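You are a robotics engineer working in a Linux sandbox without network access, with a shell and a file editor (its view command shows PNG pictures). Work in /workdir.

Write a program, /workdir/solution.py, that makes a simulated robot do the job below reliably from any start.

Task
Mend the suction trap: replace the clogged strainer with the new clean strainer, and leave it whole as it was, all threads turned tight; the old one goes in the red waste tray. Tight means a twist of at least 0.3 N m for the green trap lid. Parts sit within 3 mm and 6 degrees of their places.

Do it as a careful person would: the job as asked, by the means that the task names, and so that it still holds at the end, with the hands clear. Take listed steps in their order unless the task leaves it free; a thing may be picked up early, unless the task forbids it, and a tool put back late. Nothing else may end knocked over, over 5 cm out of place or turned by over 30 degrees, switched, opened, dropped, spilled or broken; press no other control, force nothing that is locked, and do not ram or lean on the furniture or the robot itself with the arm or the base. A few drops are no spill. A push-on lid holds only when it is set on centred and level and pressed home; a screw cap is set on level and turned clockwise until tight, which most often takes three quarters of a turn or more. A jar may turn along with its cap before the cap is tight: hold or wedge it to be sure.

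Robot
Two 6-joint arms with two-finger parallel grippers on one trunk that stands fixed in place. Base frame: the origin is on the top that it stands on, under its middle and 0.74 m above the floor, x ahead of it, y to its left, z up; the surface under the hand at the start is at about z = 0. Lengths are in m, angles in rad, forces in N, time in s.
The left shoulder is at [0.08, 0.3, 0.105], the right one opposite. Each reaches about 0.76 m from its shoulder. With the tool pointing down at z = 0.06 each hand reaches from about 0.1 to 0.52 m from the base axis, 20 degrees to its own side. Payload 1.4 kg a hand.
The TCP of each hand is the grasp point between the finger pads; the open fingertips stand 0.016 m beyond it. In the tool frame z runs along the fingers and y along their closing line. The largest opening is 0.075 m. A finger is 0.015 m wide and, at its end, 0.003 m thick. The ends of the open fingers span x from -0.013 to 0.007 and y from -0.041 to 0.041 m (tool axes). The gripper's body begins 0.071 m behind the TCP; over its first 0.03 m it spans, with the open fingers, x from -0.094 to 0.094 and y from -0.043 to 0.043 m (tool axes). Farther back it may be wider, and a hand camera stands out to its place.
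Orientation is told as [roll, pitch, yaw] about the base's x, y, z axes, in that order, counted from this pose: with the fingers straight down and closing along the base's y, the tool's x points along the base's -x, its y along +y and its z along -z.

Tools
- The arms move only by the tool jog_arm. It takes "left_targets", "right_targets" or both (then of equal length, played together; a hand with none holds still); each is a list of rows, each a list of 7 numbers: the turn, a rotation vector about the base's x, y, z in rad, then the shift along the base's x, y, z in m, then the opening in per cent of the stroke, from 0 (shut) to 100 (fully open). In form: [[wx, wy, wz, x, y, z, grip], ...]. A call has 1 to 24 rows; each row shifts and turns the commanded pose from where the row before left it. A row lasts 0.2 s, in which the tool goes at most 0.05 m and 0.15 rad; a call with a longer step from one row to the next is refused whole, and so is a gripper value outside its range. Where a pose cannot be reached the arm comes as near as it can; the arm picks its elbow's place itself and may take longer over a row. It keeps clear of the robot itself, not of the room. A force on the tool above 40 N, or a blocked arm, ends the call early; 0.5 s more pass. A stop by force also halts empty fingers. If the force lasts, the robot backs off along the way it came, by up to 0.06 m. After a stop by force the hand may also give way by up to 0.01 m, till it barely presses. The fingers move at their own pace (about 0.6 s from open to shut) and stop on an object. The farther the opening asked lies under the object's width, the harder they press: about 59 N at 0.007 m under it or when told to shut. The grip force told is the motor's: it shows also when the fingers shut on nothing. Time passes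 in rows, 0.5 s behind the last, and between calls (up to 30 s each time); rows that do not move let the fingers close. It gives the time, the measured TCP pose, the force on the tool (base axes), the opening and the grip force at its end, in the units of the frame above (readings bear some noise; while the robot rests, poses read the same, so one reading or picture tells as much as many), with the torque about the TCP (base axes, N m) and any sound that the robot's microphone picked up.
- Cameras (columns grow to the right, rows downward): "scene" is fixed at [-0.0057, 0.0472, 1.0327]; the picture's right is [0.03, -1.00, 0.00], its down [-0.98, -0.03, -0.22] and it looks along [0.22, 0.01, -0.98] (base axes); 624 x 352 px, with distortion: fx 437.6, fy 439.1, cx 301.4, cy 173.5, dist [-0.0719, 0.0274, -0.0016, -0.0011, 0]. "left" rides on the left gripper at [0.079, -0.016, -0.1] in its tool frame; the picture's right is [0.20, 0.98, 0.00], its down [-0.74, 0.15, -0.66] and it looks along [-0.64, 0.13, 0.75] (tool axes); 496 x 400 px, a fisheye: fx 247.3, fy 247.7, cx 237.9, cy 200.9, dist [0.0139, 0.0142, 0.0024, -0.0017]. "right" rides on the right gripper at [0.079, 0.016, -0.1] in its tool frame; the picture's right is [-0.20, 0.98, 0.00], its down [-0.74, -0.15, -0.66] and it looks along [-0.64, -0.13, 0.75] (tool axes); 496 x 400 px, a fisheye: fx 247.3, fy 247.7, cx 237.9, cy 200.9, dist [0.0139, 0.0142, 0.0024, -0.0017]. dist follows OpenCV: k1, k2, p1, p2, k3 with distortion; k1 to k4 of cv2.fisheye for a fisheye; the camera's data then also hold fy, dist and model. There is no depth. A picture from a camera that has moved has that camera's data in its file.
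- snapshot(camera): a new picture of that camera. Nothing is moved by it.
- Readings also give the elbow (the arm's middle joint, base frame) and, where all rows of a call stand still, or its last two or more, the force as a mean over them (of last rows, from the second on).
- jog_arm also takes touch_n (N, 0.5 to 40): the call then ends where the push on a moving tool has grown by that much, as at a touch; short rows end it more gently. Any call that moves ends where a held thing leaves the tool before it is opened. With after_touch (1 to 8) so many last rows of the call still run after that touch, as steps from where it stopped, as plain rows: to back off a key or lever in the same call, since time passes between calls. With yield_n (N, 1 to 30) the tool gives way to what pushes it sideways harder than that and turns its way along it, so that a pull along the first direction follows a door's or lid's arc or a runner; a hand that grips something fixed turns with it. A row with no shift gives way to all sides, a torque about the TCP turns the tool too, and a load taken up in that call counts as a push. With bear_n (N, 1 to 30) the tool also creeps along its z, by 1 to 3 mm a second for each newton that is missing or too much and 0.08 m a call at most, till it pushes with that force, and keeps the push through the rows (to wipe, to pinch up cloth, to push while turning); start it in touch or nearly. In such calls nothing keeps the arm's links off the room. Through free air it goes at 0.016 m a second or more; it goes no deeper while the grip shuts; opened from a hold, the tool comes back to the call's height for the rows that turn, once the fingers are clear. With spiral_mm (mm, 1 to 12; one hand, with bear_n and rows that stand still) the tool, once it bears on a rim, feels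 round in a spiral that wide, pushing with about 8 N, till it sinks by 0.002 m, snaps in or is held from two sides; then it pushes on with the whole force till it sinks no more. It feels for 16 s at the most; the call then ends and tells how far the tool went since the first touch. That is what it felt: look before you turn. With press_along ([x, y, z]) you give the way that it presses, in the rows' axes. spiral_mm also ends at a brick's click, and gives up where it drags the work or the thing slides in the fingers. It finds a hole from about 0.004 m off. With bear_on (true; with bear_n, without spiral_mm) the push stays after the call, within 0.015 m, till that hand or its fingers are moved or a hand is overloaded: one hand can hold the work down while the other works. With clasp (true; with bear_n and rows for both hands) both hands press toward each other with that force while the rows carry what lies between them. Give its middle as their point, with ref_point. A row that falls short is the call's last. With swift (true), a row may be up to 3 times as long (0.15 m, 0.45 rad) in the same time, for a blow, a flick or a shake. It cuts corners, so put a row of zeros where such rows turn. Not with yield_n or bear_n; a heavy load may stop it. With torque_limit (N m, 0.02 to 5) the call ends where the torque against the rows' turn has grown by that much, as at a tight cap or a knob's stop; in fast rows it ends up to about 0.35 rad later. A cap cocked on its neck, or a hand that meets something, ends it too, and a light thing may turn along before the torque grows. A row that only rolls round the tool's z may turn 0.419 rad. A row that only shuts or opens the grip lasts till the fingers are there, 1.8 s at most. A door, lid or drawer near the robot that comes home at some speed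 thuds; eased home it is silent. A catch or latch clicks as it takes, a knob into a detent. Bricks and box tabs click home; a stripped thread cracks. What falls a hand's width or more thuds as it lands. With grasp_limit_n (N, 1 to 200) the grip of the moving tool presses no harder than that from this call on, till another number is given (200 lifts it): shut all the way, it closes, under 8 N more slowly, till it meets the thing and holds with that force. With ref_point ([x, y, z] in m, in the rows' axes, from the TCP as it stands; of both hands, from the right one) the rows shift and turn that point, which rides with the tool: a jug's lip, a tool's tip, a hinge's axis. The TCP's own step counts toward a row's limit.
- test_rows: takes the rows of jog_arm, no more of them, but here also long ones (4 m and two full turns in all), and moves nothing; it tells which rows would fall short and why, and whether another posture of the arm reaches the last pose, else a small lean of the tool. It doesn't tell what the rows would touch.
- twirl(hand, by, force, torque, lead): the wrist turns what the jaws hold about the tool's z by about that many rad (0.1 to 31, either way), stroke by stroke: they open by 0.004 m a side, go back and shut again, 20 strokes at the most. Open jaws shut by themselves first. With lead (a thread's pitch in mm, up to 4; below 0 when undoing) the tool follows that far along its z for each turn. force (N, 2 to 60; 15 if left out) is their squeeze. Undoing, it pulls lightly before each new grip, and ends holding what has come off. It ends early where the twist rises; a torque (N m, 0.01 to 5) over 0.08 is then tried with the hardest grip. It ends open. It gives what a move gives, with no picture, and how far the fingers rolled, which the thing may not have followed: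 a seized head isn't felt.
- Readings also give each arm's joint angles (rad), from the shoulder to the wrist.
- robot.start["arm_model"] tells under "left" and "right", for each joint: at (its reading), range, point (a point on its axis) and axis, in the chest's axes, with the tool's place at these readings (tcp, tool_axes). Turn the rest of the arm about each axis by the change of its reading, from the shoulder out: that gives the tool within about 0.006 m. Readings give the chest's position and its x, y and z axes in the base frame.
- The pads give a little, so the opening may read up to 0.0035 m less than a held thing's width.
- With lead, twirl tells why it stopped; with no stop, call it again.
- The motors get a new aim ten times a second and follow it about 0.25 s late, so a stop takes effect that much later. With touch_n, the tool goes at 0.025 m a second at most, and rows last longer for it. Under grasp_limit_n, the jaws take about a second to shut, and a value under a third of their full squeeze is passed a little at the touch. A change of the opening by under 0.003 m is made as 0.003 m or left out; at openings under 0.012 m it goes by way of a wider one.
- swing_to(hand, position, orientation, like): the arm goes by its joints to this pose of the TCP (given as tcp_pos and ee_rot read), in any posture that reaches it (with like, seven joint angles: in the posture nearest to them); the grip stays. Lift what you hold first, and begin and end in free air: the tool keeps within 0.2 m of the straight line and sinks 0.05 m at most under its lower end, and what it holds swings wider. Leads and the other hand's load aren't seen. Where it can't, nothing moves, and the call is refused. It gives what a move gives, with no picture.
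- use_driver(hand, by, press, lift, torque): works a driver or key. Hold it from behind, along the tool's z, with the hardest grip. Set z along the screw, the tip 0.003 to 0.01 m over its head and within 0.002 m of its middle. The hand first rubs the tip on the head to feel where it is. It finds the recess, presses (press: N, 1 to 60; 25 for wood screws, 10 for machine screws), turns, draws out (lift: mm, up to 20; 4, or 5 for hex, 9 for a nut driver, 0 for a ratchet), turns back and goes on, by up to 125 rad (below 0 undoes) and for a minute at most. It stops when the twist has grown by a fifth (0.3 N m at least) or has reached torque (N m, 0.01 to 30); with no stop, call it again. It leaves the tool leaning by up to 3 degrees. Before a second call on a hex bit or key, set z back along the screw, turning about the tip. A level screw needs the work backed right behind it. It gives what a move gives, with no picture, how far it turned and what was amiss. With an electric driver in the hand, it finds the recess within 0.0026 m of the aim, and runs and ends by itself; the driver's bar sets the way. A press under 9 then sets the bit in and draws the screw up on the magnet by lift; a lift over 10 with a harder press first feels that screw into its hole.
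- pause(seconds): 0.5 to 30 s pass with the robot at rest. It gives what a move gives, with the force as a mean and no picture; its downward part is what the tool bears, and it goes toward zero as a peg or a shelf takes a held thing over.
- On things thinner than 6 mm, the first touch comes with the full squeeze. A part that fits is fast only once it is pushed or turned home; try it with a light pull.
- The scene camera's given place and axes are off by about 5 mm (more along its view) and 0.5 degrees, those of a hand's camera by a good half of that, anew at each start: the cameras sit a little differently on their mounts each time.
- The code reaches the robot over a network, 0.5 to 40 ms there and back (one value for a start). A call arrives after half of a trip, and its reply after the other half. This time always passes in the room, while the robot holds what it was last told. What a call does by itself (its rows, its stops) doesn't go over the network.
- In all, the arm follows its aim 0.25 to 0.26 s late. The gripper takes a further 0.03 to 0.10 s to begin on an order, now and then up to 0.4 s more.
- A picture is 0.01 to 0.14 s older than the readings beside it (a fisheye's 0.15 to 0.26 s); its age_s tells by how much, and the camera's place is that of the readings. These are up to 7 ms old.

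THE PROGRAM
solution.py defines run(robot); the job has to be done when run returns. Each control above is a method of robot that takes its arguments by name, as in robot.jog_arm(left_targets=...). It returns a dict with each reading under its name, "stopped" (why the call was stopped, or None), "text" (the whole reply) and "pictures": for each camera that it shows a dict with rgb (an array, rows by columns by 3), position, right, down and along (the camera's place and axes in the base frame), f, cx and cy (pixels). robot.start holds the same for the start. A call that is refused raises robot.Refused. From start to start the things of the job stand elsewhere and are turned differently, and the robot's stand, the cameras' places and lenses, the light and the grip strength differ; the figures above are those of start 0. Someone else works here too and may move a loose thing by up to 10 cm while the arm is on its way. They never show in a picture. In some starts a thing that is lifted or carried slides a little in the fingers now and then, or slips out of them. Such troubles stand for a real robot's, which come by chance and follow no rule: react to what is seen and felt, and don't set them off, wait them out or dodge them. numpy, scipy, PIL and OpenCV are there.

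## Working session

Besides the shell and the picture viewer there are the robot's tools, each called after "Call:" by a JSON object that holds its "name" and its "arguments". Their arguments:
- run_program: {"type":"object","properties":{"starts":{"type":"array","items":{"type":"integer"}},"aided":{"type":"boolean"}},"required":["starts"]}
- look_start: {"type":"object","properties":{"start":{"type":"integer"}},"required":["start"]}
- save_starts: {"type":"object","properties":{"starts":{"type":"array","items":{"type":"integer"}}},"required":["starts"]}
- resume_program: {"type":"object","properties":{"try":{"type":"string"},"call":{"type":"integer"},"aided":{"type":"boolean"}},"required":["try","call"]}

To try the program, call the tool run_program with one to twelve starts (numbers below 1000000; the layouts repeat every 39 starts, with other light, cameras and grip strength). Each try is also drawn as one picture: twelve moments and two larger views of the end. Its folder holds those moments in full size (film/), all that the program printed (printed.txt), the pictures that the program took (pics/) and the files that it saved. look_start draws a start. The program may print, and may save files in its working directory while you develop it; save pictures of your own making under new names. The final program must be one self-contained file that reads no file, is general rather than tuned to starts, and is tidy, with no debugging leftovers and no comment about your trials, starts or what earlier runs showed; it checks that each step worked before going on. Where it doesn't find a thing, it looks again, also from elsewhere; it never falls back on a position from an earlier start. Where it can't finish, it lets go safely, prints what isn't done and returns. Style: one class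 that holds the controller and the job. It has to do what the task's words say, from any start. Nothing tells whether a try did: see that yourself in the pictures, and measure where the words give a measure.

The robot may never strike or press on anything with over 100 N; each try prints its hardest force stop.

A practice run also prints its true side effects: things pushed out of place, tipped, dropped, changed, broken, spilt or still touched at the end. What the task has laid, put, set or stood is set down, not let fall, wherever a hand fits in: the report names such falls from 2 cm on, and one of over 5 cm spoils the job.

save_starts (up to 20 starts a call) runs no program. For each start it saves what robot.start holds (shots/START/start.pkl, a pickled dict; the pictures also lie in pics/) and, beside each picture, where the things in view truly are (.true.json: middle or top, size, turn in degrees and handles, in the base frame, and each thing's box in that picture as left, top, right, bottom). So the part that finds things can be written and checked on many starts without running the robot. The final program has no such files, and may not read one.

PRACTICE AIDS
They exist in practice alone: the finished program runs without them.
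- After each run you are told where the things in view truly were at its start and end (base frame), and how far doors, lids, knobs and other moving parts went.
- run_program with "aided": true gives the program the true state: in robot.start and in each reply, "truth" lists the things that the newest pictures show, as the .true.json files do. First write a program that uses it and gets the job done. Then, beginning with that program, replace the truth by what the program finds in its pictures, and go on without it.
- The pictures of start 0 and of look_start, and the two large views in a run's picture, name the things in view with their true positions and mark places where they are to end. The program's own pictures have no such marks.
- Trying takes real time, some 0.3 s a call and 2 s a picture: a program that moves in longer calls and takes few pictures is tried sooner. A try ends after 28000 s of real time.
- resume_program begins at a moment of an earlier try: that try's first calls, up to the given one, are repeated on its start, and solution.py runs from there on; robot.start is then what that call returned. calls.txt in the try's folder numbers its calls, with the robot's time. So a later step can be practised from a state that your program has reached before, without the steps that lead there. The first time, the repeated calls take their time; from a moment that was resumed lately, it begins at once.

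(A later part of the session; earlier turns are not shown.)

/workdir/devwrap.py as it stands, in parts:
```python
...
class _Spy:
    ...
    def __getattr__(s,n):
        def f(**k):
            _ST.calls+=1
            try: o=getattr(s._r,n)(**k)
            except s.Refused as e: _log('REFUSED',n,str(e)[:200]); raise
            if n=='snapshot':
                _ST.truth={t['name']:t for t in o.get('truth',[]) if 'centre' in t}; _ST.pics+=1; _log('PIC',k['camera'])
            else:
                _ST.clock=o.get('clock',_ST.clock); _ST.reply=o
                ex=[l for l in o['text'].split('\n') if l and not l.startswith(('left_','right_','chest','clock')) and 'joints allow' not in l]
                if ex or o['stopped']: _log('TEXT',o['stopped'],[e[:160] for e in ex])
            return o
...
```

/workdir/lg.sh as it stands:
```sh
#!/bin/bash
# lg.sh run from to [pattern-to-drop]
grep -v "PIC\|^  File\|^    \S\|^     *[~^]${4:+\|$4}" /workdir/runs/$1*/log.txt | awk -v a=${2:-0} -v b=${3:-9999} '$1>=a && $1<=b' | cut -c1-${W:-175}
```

View /workdir/runs/017_start1/film.png

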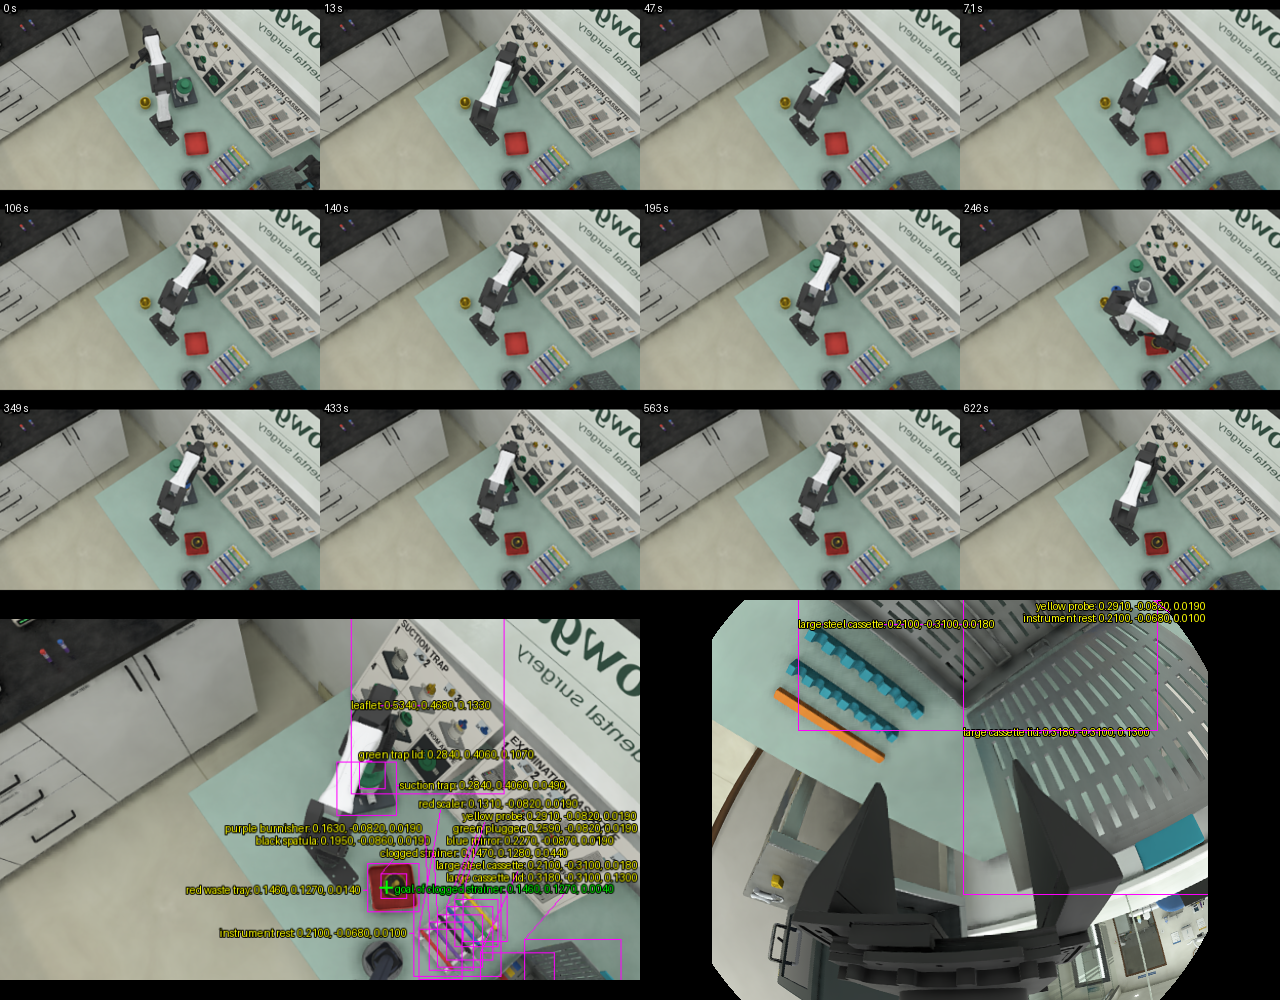

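```bash
cd /workdir && sed -i "s/and 'joints allow' not in l\]/and 'joints allow' not in l and not l.startswith('stop')]/" devwrap.py && cat > t20.py <<'E'
import pickle,json,glob,numpy as np
for s in range(39):
    st=pickle.load(open(f'shots/{s}/start.pkl','rb')); T={}
    for f in glob.glob(f'shots/{s}/**/*.true.json',recursive=True)+glob.glob(f'shots/{s}/*.true.json'):
        j=json.load(open(f)); j=j if isinstance(j,list) else j.get('things',j)
        for t in j:
            if 'centre' in t: T[t['name']]=t['centre']
    g=lambda n:'%4d %4d'%tuple(1000*np.array(T[n][:2])) if n in T else '   -    -'
    print('%2d L'%s,*['%4d'%(1000*x) for x in st['left_tcp_pos']],'R',*['%4d'%(1000*x) for x in st['right_tcp_pos']],'|',g('suction trap'),'|',g('clean strainer'),'|',g('red waste tray'),'|',g('large steel cassette'))
E
python3 t20.py
```

```text
 0 L  398  293  118 R  398 -294  123 |  194   50 |  321  261 |  352 -165 |  310 -610
 1 L  188  630  113 R  397 -303  125 |  284  406 |   63  480 |    -    - |  210 -310
 2 L  398  293  117 R  397 -294  124 |  171    4 |  289  245 |  242 -240 |  260 -660
 3 L  187  629  115 R  305 -294  126 |  401  464 |  215  453 |  280  222 |  310 -210
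 4 L  191  628  116 R  305 -294  126 |  307  423 |  308  640 |    -    - |  310 -260
 5 L  397  293  120 R  397 -293  125 |  185   76 |  287  261 |  212 -154 |  310 -610
 6 L  398  293  116 R  397 -293  124 |  201   73 |  242  267 |  201 -163 |  310 -610
 7 L  396  293  117 R  397 -293  124 |  373   42 |  319  222 |  165 -107 |  310 -610
 8 L  398  293  116 R  398 -293  124 |  345   40 |  108   71 |  207 -156 |  310 -610
 9 L  397  293  116 R  397 -294  124 |  390   83 |  240  106 |  174  -64 |  310 -610
10 L  187  629  124 R  305 -293  126 |  330  432 |  168  473 |  226  217 |  310 -260
11 L  396  293  116 R  398 -293  124 |  160   21 |  236  214 |  256 -218 |  260 -660
12 L  397  293  122 R  397 -293  117 |  263   42 |   46  157 |  259 -147 |  260 -660
13 L  188  630  113 R  305 -294  126 |  272  380 |  288  581 |    -    - |  310 -260
14 L  387  220  138 R  305 -294  126 |  404  321 |  366  512 |  220   90 |  310 -360
15 L  397  293  117 R  398 -294  124 |  188   52 |  304  258 |  404  -55 |  310 -610
16 L  187  628  107 R  305 -293  126 |  236  431 |  265  625 |  277  225 |  310 -260
17 L  397  294  120 R  305 -294  127 |  355  315 |  159  444 |  305   62 |  310 -360
18 L  160  543  124 R  305 -294  129 |  309  398 |  129  531 |  243  184 |  260 -260
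19 L  397  293  111 R  397 -293  123 |  207   92 |  350  107 |  324 -121 |  310 -610
20 L  397  294  120 R  305 -294  126 |  287  350 |  208  523 |  295   88 |  310 -360
21 L  396  293  116 R  397 -294  124 |  341   86 |  289  234 |  260 -175 |  310 -610
22 L  396  292  116 R  396 -293  124 |  191   52 |  316  273 |  265 -160 |  310 -610
23 L  397  293  124 R  305 -294  127 |  271  296 |  178  531 |  159   83 |  260 -360
24 L  397  293  116 R  397 -293  124 |  164  -11 |  398  125 |  340    3 |  310 -610
25 L  397  293  116 R  398 -293  124 |  206   42 |  351  302 |  213 -150 |  310 -610
26 L  397  293  110 R  397 -293  124 |  390   52 |  135   19 |  265 -179 |  310 -610
27 L  397  293  117 R  396 -294  124 |  342   25 |  441  212 |  149  -66 |  310 -610
28 L  397  293  117 R  398 -293  124 |  158    3 |  214  200 |  319 -188 |  260 -660
29 L  397  293  116 R  397 -294  124 |  332   41 |  224  212 |  304 -167 |  310 -610
30 L  397  293  118 R  396 -293  125 |  219   25 |  213  198 |  250 -178 |  310 -610
31 L  397  293  116 R  397 -293  124 |  217   59 |  325  268 |  197 -153 |  310 -610
32 L  398  294  125 R  397 -293  124 |  180   43 |  416   -2 |  340 -169 |  310 -610
33 L  397  293  117 R  397 -294  124 |  178   84 |  321   53 |  239 -118 |  310 -610
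34 L  397  293  117 R  397 -293  125 |  306  102 |  387  274 |  270 -183 |  310 -610
35 L  396  293  109 R  397 -293  123 |  318   11 |  346  179 |  132 -100 |  260 -660
36 L  397  293  116 R  396 -293  124 |  194  123 |  263  302 |  210 -123 |  310 -610
37 L  397  293  117 R  397 -293  124 |  379   49 |  284  228 |  169 -109 |  310 -610
38 L  395  293  117 R  397 -293  124 |  245    5 |  173  196 |  191 -193 |  260 -660
```

```bash
cd /workdir && W=165 ./lg.sh 017_start0 130 152 "settle\|plan_" | head -32; echo; W=165 ./lg.sh 017_start3 152 162 "settle\|plan_" | head -14;  W=165 ./lg.sh 017_start3 267 272 "settle\|plan_" | head -14; W=165 ./lg.sh 017_start5 127 136 "settle\|plan_" | head -12
```

```text
 131  237.6   squeeze 0.013 F[-0 -2 1] M[-0.04 -0.04 0.04] 24.9
 132  240.1   TEXT stopped in row 8 (left hand): the held thing left the tool; the commanded pose is now the measured one ['stopped in row 8 (left hand): the held th
 132  240.1   !! take the left arm was stopped
 132  240.1  !! move the left arm was stopped
 132  240.1 recover 
 133  241.2 find clogged strainer
 134  241.2  see clogged strainer False x (36) -
 134  241.2  withdraw left
 136  247.2   travel left to [253 194 190] miss [1.7 1.3 2.1 -6.0 -2.0 9.5] room [51.9 51.9 60.4]
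 137  247.2  see clogged strainer True x 0.69/0.89/0.35 (2) at [188 57 35] tilt 0.2 err [-4.9 6.2 -0.7] ttilt 0 rel [-1.0 8.0 -0.7]
 137  247.2 move clogged strainer waste tray
 137  247.2  take clogged strainer 
 139  252.5   travel left to [188 57 152] miss [-1.2 -0.3 -1.7 3.4 2.3 -12.2] room [62.2 21.7 21.7]
 140  252.5   see_trap True 0.93/0.71/0.46 at [190 48 0] tilt 0.0 err [-3.7 -1.5 0.0] ttilt 0 yaw -57.2/-58.0
 140  252.5   see_fitted clogged strainer True 0.79/0.88/0.35 at [187 54 37] tilt 1.9 err [-5.7 1.9 1.8] ttilt 0 rel [-2.0 3.4 1.8] in [-6.6 0.1 37.3]
 143  255.9   see_trap True 0.90/0.68/0.62 at [190 49 0] tilt 0.0 err [-4.0 -1.1 0.0] ttilt 0 yaw -57.2/-58.0
 143  255.9   see_fitted clogged strainer True 0.85/0.79/0.19 at [187 53 36] tilt 2.0 err [-5.6 0.7 1.0] ttilt 0 rel [-1.6 1.9 1.0] in [-5.2 -0.6 36.5]
 146  260.6   squeeze 0.0132 F[1 1 3] M[0.09 0.00 0.01] 23.0
 148  263.7   see_load True 0.71/0.79/0.98 0.72/0.79/0.98 (6) at [187 54 102] tilt 2.0 err [-4.5 1.4 1.2] ttilt 1 rel [-0.5 2.5 1.2] grip [1.5 -0.0 2.7] axis [-34.8 
 148  263.7  leave clogged strainer 
 149  268.3   travel left to [351 -163 126] miss [-0.5 -1.5 -3.3 -2.7 2.6 5.4] room [11.4 11.4 25.5]
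 150  268.3   see_load True 0.69/0.74/0.98 0.70/0.75/0.98 (6) at [353 -163 57] tilt 0.8 err [-3.3 1.0 1.1] ttilt 1 rel [0.7 2.1 1.1] grip [1.1 0.2 3.4] axis [-34.2 -
 150  268.3   see waste tray True 0.79/0.98/0.50 at [350 -164 -1] tilt 0.0 err [-1.6 1.0 -0.6] ttilt 0 rel [2.5 2.1 -0.6]
 152  272.7   sink -4 above 6.7 xy [3.3 -4.1] F[1 -3 5] M[0.16 0.18 -0.02]

 153  257.0   squeeze 0.0131 F[5 3 1] M[-0.02 -0.06 0.00] 22.3
 154  259.0   TEXT stopped in row 5 (left hand): the held thing left the tool; the commanded pose is now the measured one ['stopped in row 5 (left hand): the held th
 154  259.0   !! take the left arm was stopped
 154  259.0  !! move the left arm was stopped
 154  259.0 recover 
 156  261.7 find clogged strainer
 157  261.7  see clogged strainer False x (19) -
 157  261.7  withdraw left
 159  267.6   travel left to [253 195 190] miss [1.0 -1.4 -6.6 9.2 8.4 12.0] room [57.6 57.6 60.3]
 160  267.6  see clogged strainer False x 0.87/0.86/0.15 (19) -
 161  267.6  see clogged strainer False x (19) -
 161  267.6  withdraw left
 162  272.7   travel left to [276 344 190] miss [2.9 -2.3 3.5 -3.8 -27.2 -20.6] room [60.2 60.2 60.3]
 268  415.4   see_load True 0.98/0.97/0.96 at [319 629 30] tilt 0.0 err [2.2 3.7 2.0] ttilt 1 rel [-4.0 1.6 2.0] grip [0.8 0.0 1.2] axis [-17.3 0.0]
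 268  415.4  leave green lid 
 269  418.0   TEXT stopped in row 7 (left hand): the held thing left the tool; the commanded pose is now the measured one ['stopped in row 7 (left hand): the held th
 269  418.0   !! leave the left arm was stopped
 269  418.0  !! move the left arm was stopped
 269  418.0 recover 
 270  419.1 find green lid
 271  419.1  see green lid True x 0.47/0.69/1.00 (20) at [602 457 45] tilt 126.6 err [169.2 -189.2 10.6] ttilt 180 rel [163.0 -191.3 10.6]
 271  419.1 move green lid suction trap
 271  419.1  !! move there is no way to bring the green lid to the suction trap
 271  419.1 recover 
 271  419.1 move green lid suction trap
 271  419.1  !! move there is no way to bring the green lid to the suction trap
 271  419.1 recover 
 128  233.4   squeeze 0.0129 F[0 -3 2] M[-0.04 -0.03 0.00] 24.3
 129  236.1   TEXT stopped in row 9 (left hand): the held thing left the tool; the commanded pose is now the measured one ['stopped in row 9 (left hand): the held th
 129  236.1   !! take the left arm was stopped
 129  236.1  !! move the left arm was stopped
 129  236.1 recover 
 130  237.2 find clogged strainer
 131  237.2  see clogged strainer False x (53) -
 131  237.2  withdraw left
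 133  243.7   travel left to [253 195 190] miss [-1.2 3.5 -0.4 2.6 0.8 0.4] room [58.0 58.0 60.3]
 134  243.7  see clogged strainer True x 0.78/0.90/0.49 (2) at [184 83 35] tilt 0.3 err [-2.8 6.5 -0.1] ttilt 0 rel [-1.3 5.5 -0.1]
 134  243.7 move clogged strainer waste tray
 134  243.7  take clogged strainer 
```

```bash
cd /workdir && W=175 ./lg.sh 017_start0 116 131 | cut -c1-175; ls runs/017_start0/st | sort -n | tr '\n' ' ' | cut -c1-200
```

```text
 119  221.6   see blue baffle True 0.99/0.89/1.00 at [210 -136 2] tilt 0.0 err [-7.2 -2.8 2.1] ttilt 0 rel [-2.1 -2.0 2.1]
 119  221.6 move clogged strainer waste tray
 119  221.6  plan_move left lean 36 cost 0.63 waste tray [351 -164 4]
 119  221.6  take clogged strainer 
 121  226.2   travel left to [189 49 152] miss [-0.6 0.4 -0.0 -1.5 -2.5 -0.9] room [27.0 21.8 21.8]
 122  226.2   see_trap True 0.92/0.68/0.45 at [190 48 0] tilt 0.0 err [-3.7 -1.8 0.0] ttilt 0 yaw -57.2/-58.0
 122  226.2   see_fitted clogged strainer True 0.89/0.87/0.42 at [190 48 37] tilt 0.4 err [-4.8 -0.9 1.2] ttilt 0 rel [-1.1 1.0 1.2] in [0.2 -0.2 36.7]
 123  227.7   settle [-0.3 -0.3 3.1 -10.6 -2.2 4.0]
 125  229.7   see_trap True 0.83/0.70/0.60 at [190 48 0] tilt 0.0 err [-3.9 -1.8 0.0] ttilt 0 yaw -57.1/-58.0
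 125  229.7   see_fitted clogged strainer True 0.82/0.76/0.22 at [190 49 36] tilt 1.3 err [-4.9 -0.5 0.7] ttilt 0 rel [-1.0 1.3 0.7] in [-1.0 0.7 36.2]
 129  234.4   settle [0.1 0.1 -0.2 3.9 0.3 -0.5]
 131  237.6   squeeze 0.013 F[-0 -2 1] M[-0.04 -0.04 0.04] 24.9
1.pkl 2.pkl 3.pkl 10.pkl 12.pkl 14.pkl 17.pkl 20.pkl 23.pkl 27.pkl 39.pkl 55.pkl 70.pkl 82.pkl 85.pkl 91.pkl 93.pkl 100.pkl 103.pkl 106.pkl 111.pkl 113.pkl 119.pkl 122.pkl 125.pkl 134.pkl 137.pkl 140.
```

```bash
cd /workdir && wc -l src/*.py && cat src/a_head.py src/d_things.py
```

```text
   58 src/a_head.py
   90 src/b_shapes.py
  176 src/c_pictures.py
  272 src/d_things.py
  566 src/f_control.py
  378 src/g_job.py
 1540 total
"""Mend the suction trap: lid off, baffle out, change the strainer, baffle in, lid on and tight."""
from types import SimpleNamespace as Record

import cv2
import numpy as np
from scipy.spatial.transform import Rotation

UP = np.array([0.0, 0.0, 1.0])
TOOL_DOWN = np.diag([-1.0, 1.0, -1.0])


# ---------------------------------------------------------------- rigid motions

def frame(place=(0, 0, 0), turn=(0, 0, 0)):
    """4 x 4 pose from a place and a rotation vector or matrix."""
    pose = np.eye(4)
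    turn = np.asarray(turn, float)
    pose[:3, :3] = turn if turn.ndim == 2 else cv2.Rodrigues(turn)[0]
    pose[:3, 3] = place
    return pose


def inverse(pose):
    return frame(-pose[:3, :3].T @ pose[:3, 3], pose[:3, :3].T)


def carry(pose, points):
    return np.asarray(points, float) @ pose[:3, :3].T + pose[:3, 3]


def unit(vectors):
    return vectors / (np.linalg.norm(vectors, axis=-1, keepdims=True) + 1e-12)


def gap(start, end):
    """Shift and rotation vector that lead from one pose to another."""
    turn = Rotation.from_matrix(end[:3, :3] @ start[:3, :3].T).as_rotvec()
    return np.r_[end[:3, 3] - start[:3, 3], turn]


def stepped(pose, step):
    """The pose shifted by step[:3] and turned about its own origin by step[3:]."""
    return frame(pose[:3, 3] + step[:3], frame(turn=step[3:])[:3, :3] @ pose[:3, :3])


def swung(pose, point, turn):
    """The pose turned about a point."""
    return frame(point, turn) @ frame(-np.asarray(point)) @ pose


def arc(start, end):
    """Rotation vector of the shortest turn from one direction to another."""
    axis = np.cross(start, end)
    return unit(axis) * np.arctan2(np.linalg.norm(axis), np.dot(start, end))


def wrapped(angle):
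    return (angle + np.pi) % (2 * np.pi) - np.pi


TRAP, TRAY, TABLE = 'suction trap', 'waste tray', 'table'
LID, BAFFLE, OLD, CLEAN = 'green lid', 'blue baffle', 'clogged strainer', 'clean strainer'
PARTS = (OLD, CLEAN, BAFFLE, LID)
THREAD_LEAD = 0.004 / (2 * np.pi)
THREAD_ANGLE = 3 * np.pi


def strainer(colours, wall):
    """A strainer: a basket with the given wall and floor, and a stem in its middle."""
    return Record(shape=[turned(colours, (0, 0, 29.3, 0, *wall, 7.1, 73, 4.9, 79, 0, 79))], colour=YELLOW,
                  radius=0.03, height=0.079, middle=0.035, handle=0.014, grip=0.069, squeeze=25,
                  seat=0.035, mouth=0.098, entry=0.098, rests=(1.57,))


# Sizes in m. A part is gripped by a handle of that width with the TCP at the height 'grip' over its
# foot. In the trap its foot rests at the height 'seat'; its close fit begins at 'mouth', and it is
# clear of all above 'entry'. On a table it can rest with the tilts 'rests'.
THINGS = {
    TRAP: Record(radius=0.04, height=0.098, shape=[
        tapered(SLATE, (7.8, -85, 85, -70, 70), (17.8, -84.8, 84.8, -69.7, 69.7)),
        turned(WHITE, (39.8, 17.8, 39.8, 84, 37.4, 98, 31.7, 98, 31.7, 35, 0, 35)),
        turned(WHITE, (11, 36, 11, 70.7, 0, 70.7), frame((0, 0, 0.0348), (0, np.pi / 2, 0))),
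        turned(WHITE, (11, 36, 11, 70.7, 0, 70.7), frame((0, 0, 0.0628), (0, -np.pi / 2, 0)))]),
    TRAY: Record(colour=RED, radius=0.065, height=0.028, middle=0.016, shape=[
        tapered(RED, (0, -57, 57, -57, 57), (4, -57, 57, -57, 57))] + [
        tapered(RED, (0, 53, 57, -57, 57), (28, 56, 60, -59, 59), frame(turn=(0, 0, k * np.pi / 2)))
        for k in range(4)]),
    LID: Record(shape=[turned(GREEN, (0, 2.2, 43.9, 2.2, 43.8, 18.8, 21.9, 18.8, 21.9, 43, 0, 43))],
                colour=GREEN, radius=0.044, height=0.043, middle=0.018,
                handle=0.044, grip=0.040, squeeze=40, seat=0.085, mouth=0.098, entry=0.119, rests=(2.3, 3.14)),
    BAFFLE: Record(shape=[turned(BLUE, (7.5, 0.6, 30.1, 0.6, 30.1, 3.3, 11.1, 3.3, 11.1, 34, 7.5, 34, 7.5, 0.6))],
                   colour=BLUE, radius=0.03, height=0.034, middle=0.006,
                   handle=0.022, grip=0.024, squeeze=25, seat=0.085, mouth=0.114, entry=0.114, rests=(2.11, 3.14)),
    OLD: strainer((YELLOW, YELLOW, MESH, YELLOW, YELLOW, YELLOW, MESH, YELLOW, YELLOW, YELLOW),
                  (30, 7.5, 30, 41.5, 30, 49.4, 26.7, 49.4, 26.7, 36, 7.1, 36)),
    CLEAN: strainer(YELLOW, (30, 49.2, 26.7, 49.2, 26.7, 3, 7.1, 3)),
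}

FINGER_SECTIONS = ((16, -4.7, 5.6, 0, 2.9), (8.4, -11.6, 5.3, 0, 4.4), (-11, -28.8, 6.2, 0.7, 7.1),
                   (-52.6, -65.6, 5.8, 3.2, 24.5))


def gripper_shape(width):
    """Both fingers at an opening, and a block for all that lies behind them, in the tool's frame."""
    half = 500 * width
    solids = [tapered(UNSURE, (-52.6, -80, 6, -30 - half, 30 + half), (-110, -80, 25, -80, 80))]
    for side in (1, -1):
        sections = [(z, x0, x1, *sorted(side * (half + y) for y in (y0, y1)))
                    for z, x0, x1, y0, y1 in FINGER_SECTIONS]
        solids += [tapered(FINGER, low, high) for low, high in zip(sections, sections[1:])]
    return solids


def hand_points(width):
    """Points on the fingers, the gripper's body and its camera, in the tool's frame."""
    points = [(x, side * (500 * width + y), z) for z, x0, x1, _, y in FINGER_SECTIONS
              for x in (x0, (x0 + x1) / 2, x1) for side in (1, -1)]
    points += [(x, y, z) for x in (-94, -60, -25, 10) for y in (-50, -17, 17, 50) for z in (-71, -110)]
    points += [(x, y, z) for x, z in ((50, -95), (85, -75), (110, -110)) for y in (-40, 0, 40)]
    return np.array(points) / 1000


def part_points(name):
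    """Points on the outside of a part, in its own frame."""
    angle = np.arange(12) * np.pi / 6
    return np.vstack([np.c_[r * np.cos(angle), r * np.sin(angle), z + 0 * angle]
                      for r, z in THINGS[name].shape[0].profile if r > 0.01 or z > 0.07] + [np.zeros(3)])


# ---------------------------------------------------------------- finding things

def uncertainty(shift, turn, axes=np.eye(3)):
    """Covariance of a pose from its deviations along and about some axes."""
    both = np.kron(np.eye(2), axes)
    return both @ np.diag(np.r_[np.resize(shift, 3), np.resize(turn, 3)] ** 2) @ both.T


def covered(view, scene):
    """Mask of the pixels that the shapes of a scene cover."""
    pixels = np.stack(np.meshgrid(*(np.arange(1.5, n, 4) for n in view.size)), -1)
    colour = cast(scene, unproject(view, pixels).reshape(-1, 3))[1].reshape(pixels.shape[:2])
    mask = cv2.resize((colour != NOTHING).astype(np.uint8), tuple(view.size), interpolation=cv2.INTER_NEAREST)
    return cv2.dilate(mask, np.ones((5, 5))) > 0


def agreement(view, shape, pose, others):
    """How much of a shape is in sight, how well its colours match, and how much table lies around it."""
    pixels = project(view, carry(pose, contours(shape, inverse(pose)[:3, 3], 0.01)[0]))
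    low, high = pixels.min(0), pixels.max(0)
    grid = np.stack(np.meshgrid(*np.linspace(low - 0.2 * (high - low), high + 0.2 * (high - low), 40).T), -1)
    grid = grid.reshape(-1, 2)
    rays = unproject(view, grid)
    depth, colour, _ = cast([(shape, pose)], rays)
    other_depth, other_colour, _ = cast(others, rays)
    own, shown = colour != NOTHING, in_picture(view, grid, 1)
    seen = own & shown & (depth < other_depth) & (other_colour != FINGER)
    match = sum(sample(view.match[c], grid[seen & (colour == c)]).sum() for c in set(colour[seen]))
    around = ~own & shown & (other_colour == NOTHING)
    return Record(sight=seen.sum() / max(own.sum(), 1), match=match / max(seen.sum(), 1),
                  bare=sample(view.bare, grid[around]).mean() if around.sum() > 30 else 1.0)


def examine(view, shape, pose, doubt, others, reaches=(14, 8, 4, 3)):
    """Fit a shape from a guess; the result is None unless outline and colours bear it out."""
    result = fit(view, shape, pose, doubt, others, reaches)
    if result.share < 0.45 or result.count < 14:
        return None
    result.region = agreement(view, shape, result.pose, others)
    result.score = result.share * result.region.match
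    return result if result.region.match > 0.5 else None


def on_level(view, pixels, height):
    """Where the rays of pixels meet a level plane, in the base frame."""
    rays = unproject(view, pixels) @ view.pose[:3, :3].T
    eye = view.pose[:3, 3]
    return eye + rays * ((height - eye[2]) / np.minimum(rays[..., 2:], -0.05))


def patches(view, name, hidden):
    """Middle pixels of the patches that have a thing's colour and could have its size."""
    thing = THINGS[name]
    mask = ((view.match[thing.colour] > 0.5) & ~hidden).astype(np.uint8)
    _, _, stats, middles = cv2.connectedComponentsWithStats(cv2.morphologyEx(mask, cv2.MORPH_CLOSE, np.ones((5, 5))))
    spots = on_level(view, middles, thing.middle)
    full = np.pi * (thing.radius * view.focal[0] / np.linalg.norm(spots - view.pose[:3, 3], axis=1)) ** 2
    ratio = stats[:, cv2.CC_STAT_AREA] / full
    likely = (ratio > 0.2) & (ratio < 4) & (full > 120) & (spots[:, 0] > -0.1) & (np.hypot(*spots[:, :2].T) < 0.9)
    return [middles[k] for k in np.argsort(np.abs(np.log(ratio))) if k and likely[k]][:6]


def trap_guesses(view, hidden):
    """Likely poses of the trap: a dark plate with table around it and a light or green top above it."""
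    x, y = np.mgrid[-1:1:5j, -1:1:5j].reshape(2, -1)
    rim = np.maximum(abs(x), abs(y)) == 1
    plate = np.c_[0.074 * x, 0.059 * y, 0.018 + 0 * x][rim]
    outside = np.c_[0.1 * x, 0.085 * y, 0.01 + 0 * x][rim]
    ring = np.c_[0.035 * unit(np.c_[x, y][rim]), np.full(16, 0.098)]
    maps = [np.where(hidden, neutral, cv2.blur(image, (3, 3))).astype(np.float32) for image, neutral in (
        (view.match[SLATE], 0.4), (view.bare, 0.4), (np.maximum(view.match[WHITE], view.match[GREEN]), 0.4))]
    spots = np.mgrid[0.05:0.6:0.01, -0.6:0.75:0.01, 0:1].reshape(3, -1).T
    back = inverse(view.pose)

    def score(image, points):
        pixels = project(view, carry(back, spots[:, None] + points))
        return np.where(in_picture(view, pixels), sample(image, pixels), 0.3).mean(1)

    top = score(maps[2], ring)
    keep = (top > 0.45) & (np.linalg.norm(spots - view.pose[:3, 3], axis=1) < (0.55 if view.fisheye else 2))
    spots, top = spots[keep], top[keep]
    if not len(spots):
        return []
    turns = [frame(turn=(0, 0, yaw)) for yaw in np.arange(18) * np.pi / 18]
    scores = np.array([top * score(maps[0], carry(t, plate)) * score(maps[1], carry(t, outside)) for t in turns])
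    guesses = []
    while len(guesses) < 3 and scores.max() > 0.1:
        turn, spot = np.unravel_index(scores.argmax(), scores.shape)
        guesses.append(frame(spots[spot]) @ turns[turn])
        scores[:, np.linalg.norm(spots - spots[spot], axis=1) < 0.04] = 0
    return [pose @ frame(turn=(0, 0, half)) for pose in guesses for half in (0, np.pi)]


# ---------------------------------------------------------------- kinematics

JOINTS = [0, 1, 3, 4, 5, 6]
SQUARE = np.array([0, 0, 1, 1, 1, 0]) * np.pi / 2


def arm_geometry(model, chest):
    """The arm's axes and points in its square posture, where each axis lies along one of the base's."""
    axes, points, motion = [], [], np.eye(4)
    for k, square in zip(JOINTS, SQUARE):
        axis = unit(np.array(model['axis'][k], float))
        axes.append(np.round(motion[:3, :3] @ axis))
        points.append(carry(motion, model['point'][k]) + chest)
        motion = motion @ swung(np.eye(4), model['point'][k], axis * (square - model['at'][k]))
    return Record(axes=np.array(axes), points=np.array(points), limits=np.array(model['range'])[JOINTS],
                  tool=frame(carry(motion, model['tcp']) + chest, TOOL_DOWN),
                  wrist=np.r_[points[5][:2], points[4][2]])


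def forward(geometry, joints):
    """The tool's pose and the places of the joints."""
    motion, places = np.eye(4), []
    for axis, point, angle in zip(geometry.axes, geometry.points, joints - SQUARE):
        places.append(motion[:3, :3] @ point + motion[:3, 3])
        turn = cv2.Rodrigues(axis * angle)[0]
        motion = motion @ frame(point - turn @ point, turn)
    return motion @ geometry.tool, np.array(places)


def backward(geometry, pose):
    """The joint angles for a tool pose with the elbow up; None where the arm is too short."""
    base, shoulder, elbow, hinge = geometry.points[:4]
    turn = pose[:3, :3] @ TOOL_DOWN
    wrist = pose[:3, 3] + turn @ (geometry.wrist - geometry.tool[:3, 3]) - base
    heading = np.arctan2(wrist[1], wrist[0])
    turn = frame(turn=(0, 0, -heading))[:3, :3] @ turn
    pitch, side, roll = np.arctan2(turn[0, 2], turn[2, 2]), -np.arcsin(turn[1, 2]), np.arctan2(turn[1, 0], turn[1, 1])
    span = (np.array([np.hypot(*wrist[:2]), 0, wrist[2]]) + base - shoulder
            - carry(frame(turn=(0, pitch, 0)), geometry.wrist - hinge))
    (upper, upper_angle), (fore, fore_angle), (whole, whole_angle) = (
        (np.hypot(v[0], v[2]), np.arctan2(v[0], v[2])) for v in (elbow - shoulder, hinge - elbow, span))
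    cos = (whole ** 2 - upper ** 2 - fore ** 2) / (2 * upper * fore)
    if abs(cos) > 0.97:
        return None
    bend = np.arccos(cos)
    lift = whole_angle - np.arctan2(fore * np.sin(bend), upper + fore * cos)
    second, third = lift - upper_angle, upper_angle + bend - fore_angle
    return SQUARE + [heading * geometry.axes[0, 2], second, third, pitch - second - third,
                     side * geometry.axes[4, 0], roll * geometry.axes[5, 2]]


def stretch(places):
    """How far the arm falls short of being stretched out."""
    upper, fore = places[2] - places[1], places[3] - places[2]
    return np.linalg.norm(upper) + np.linalg.norm(fore) - np.linalg.norm(upper + fore)


def upright(point, yaw):
    return frame(point, (0, 0, yaw))


def axial(pose, yaw):
    """The pose with the same place and z axis, but with a given yaw about that axis."""
    return frame(pose[:3, 3], arc(UP, pose[:3, 2])) @ frame(turn=(0, 0, yaw))


def leaning(height, lean):
    """The tool over a part's foot with its fingers pointing down and, by the lean, along the part's x."""
    return frame((0, 0, height), (0, -lean, 0)) @ frame(turn=TOOL_DOWN)


def yaw_of(pose):
    return np.arctan2(pose[1, 0] - pose[0, 1], pose[0, 0] + pose[1, 1])


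def tilt_of(pose):
    return np.arccos(np.clip(pose[2, 2], -1, 1))


def raised(pose, height):
    return frame((0, 0, height)) @ pose


def moved(shape, pose):
    return [Record(**{**vars(solid), 'place': pose @ solid.place}) for solid in shape]


def rod(start, end, radius):
    """Stand-in for a link of an arm that may hide things."""
    length, radius = 1000 * np.linalg.norm(end - start), 1000 * radius
    return turned(UNSURE, (0, -radius, radius, -radius, radius, length + radius, 0, length + radius),
                  frame(start, arc(UP, unit(end - start))))


def resting(name, tilt, yaw):
    """A thing's pose when it rests on the table with a tilt, with its middle over the origin."""
    pose = upright((0, 0, 0), yaw) @ frame(turn=(0, tilt, 0)) @ frame(-THINGS[name].middle * UP)
    return raised(pose, -carry(pose, part_points(name))[:, 2].min() if tilt else THINGS[name].middle)


def distance_to_segment(points, start, end):
    share = np.clip((points - start) @ (end - start) / (np.sum((end - start) ** 2) + 1e-12), 0, 1)
    return np.linalg.norm(points - start - share[..., None] * (end - start), axis=-1)


def camera_pose(picture):
    left, _, right = np.linalg.svd(np.array([picture['right'], picture['down'], picture['along']], float).T)
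    return frame(picture['position'], left @ right)
```

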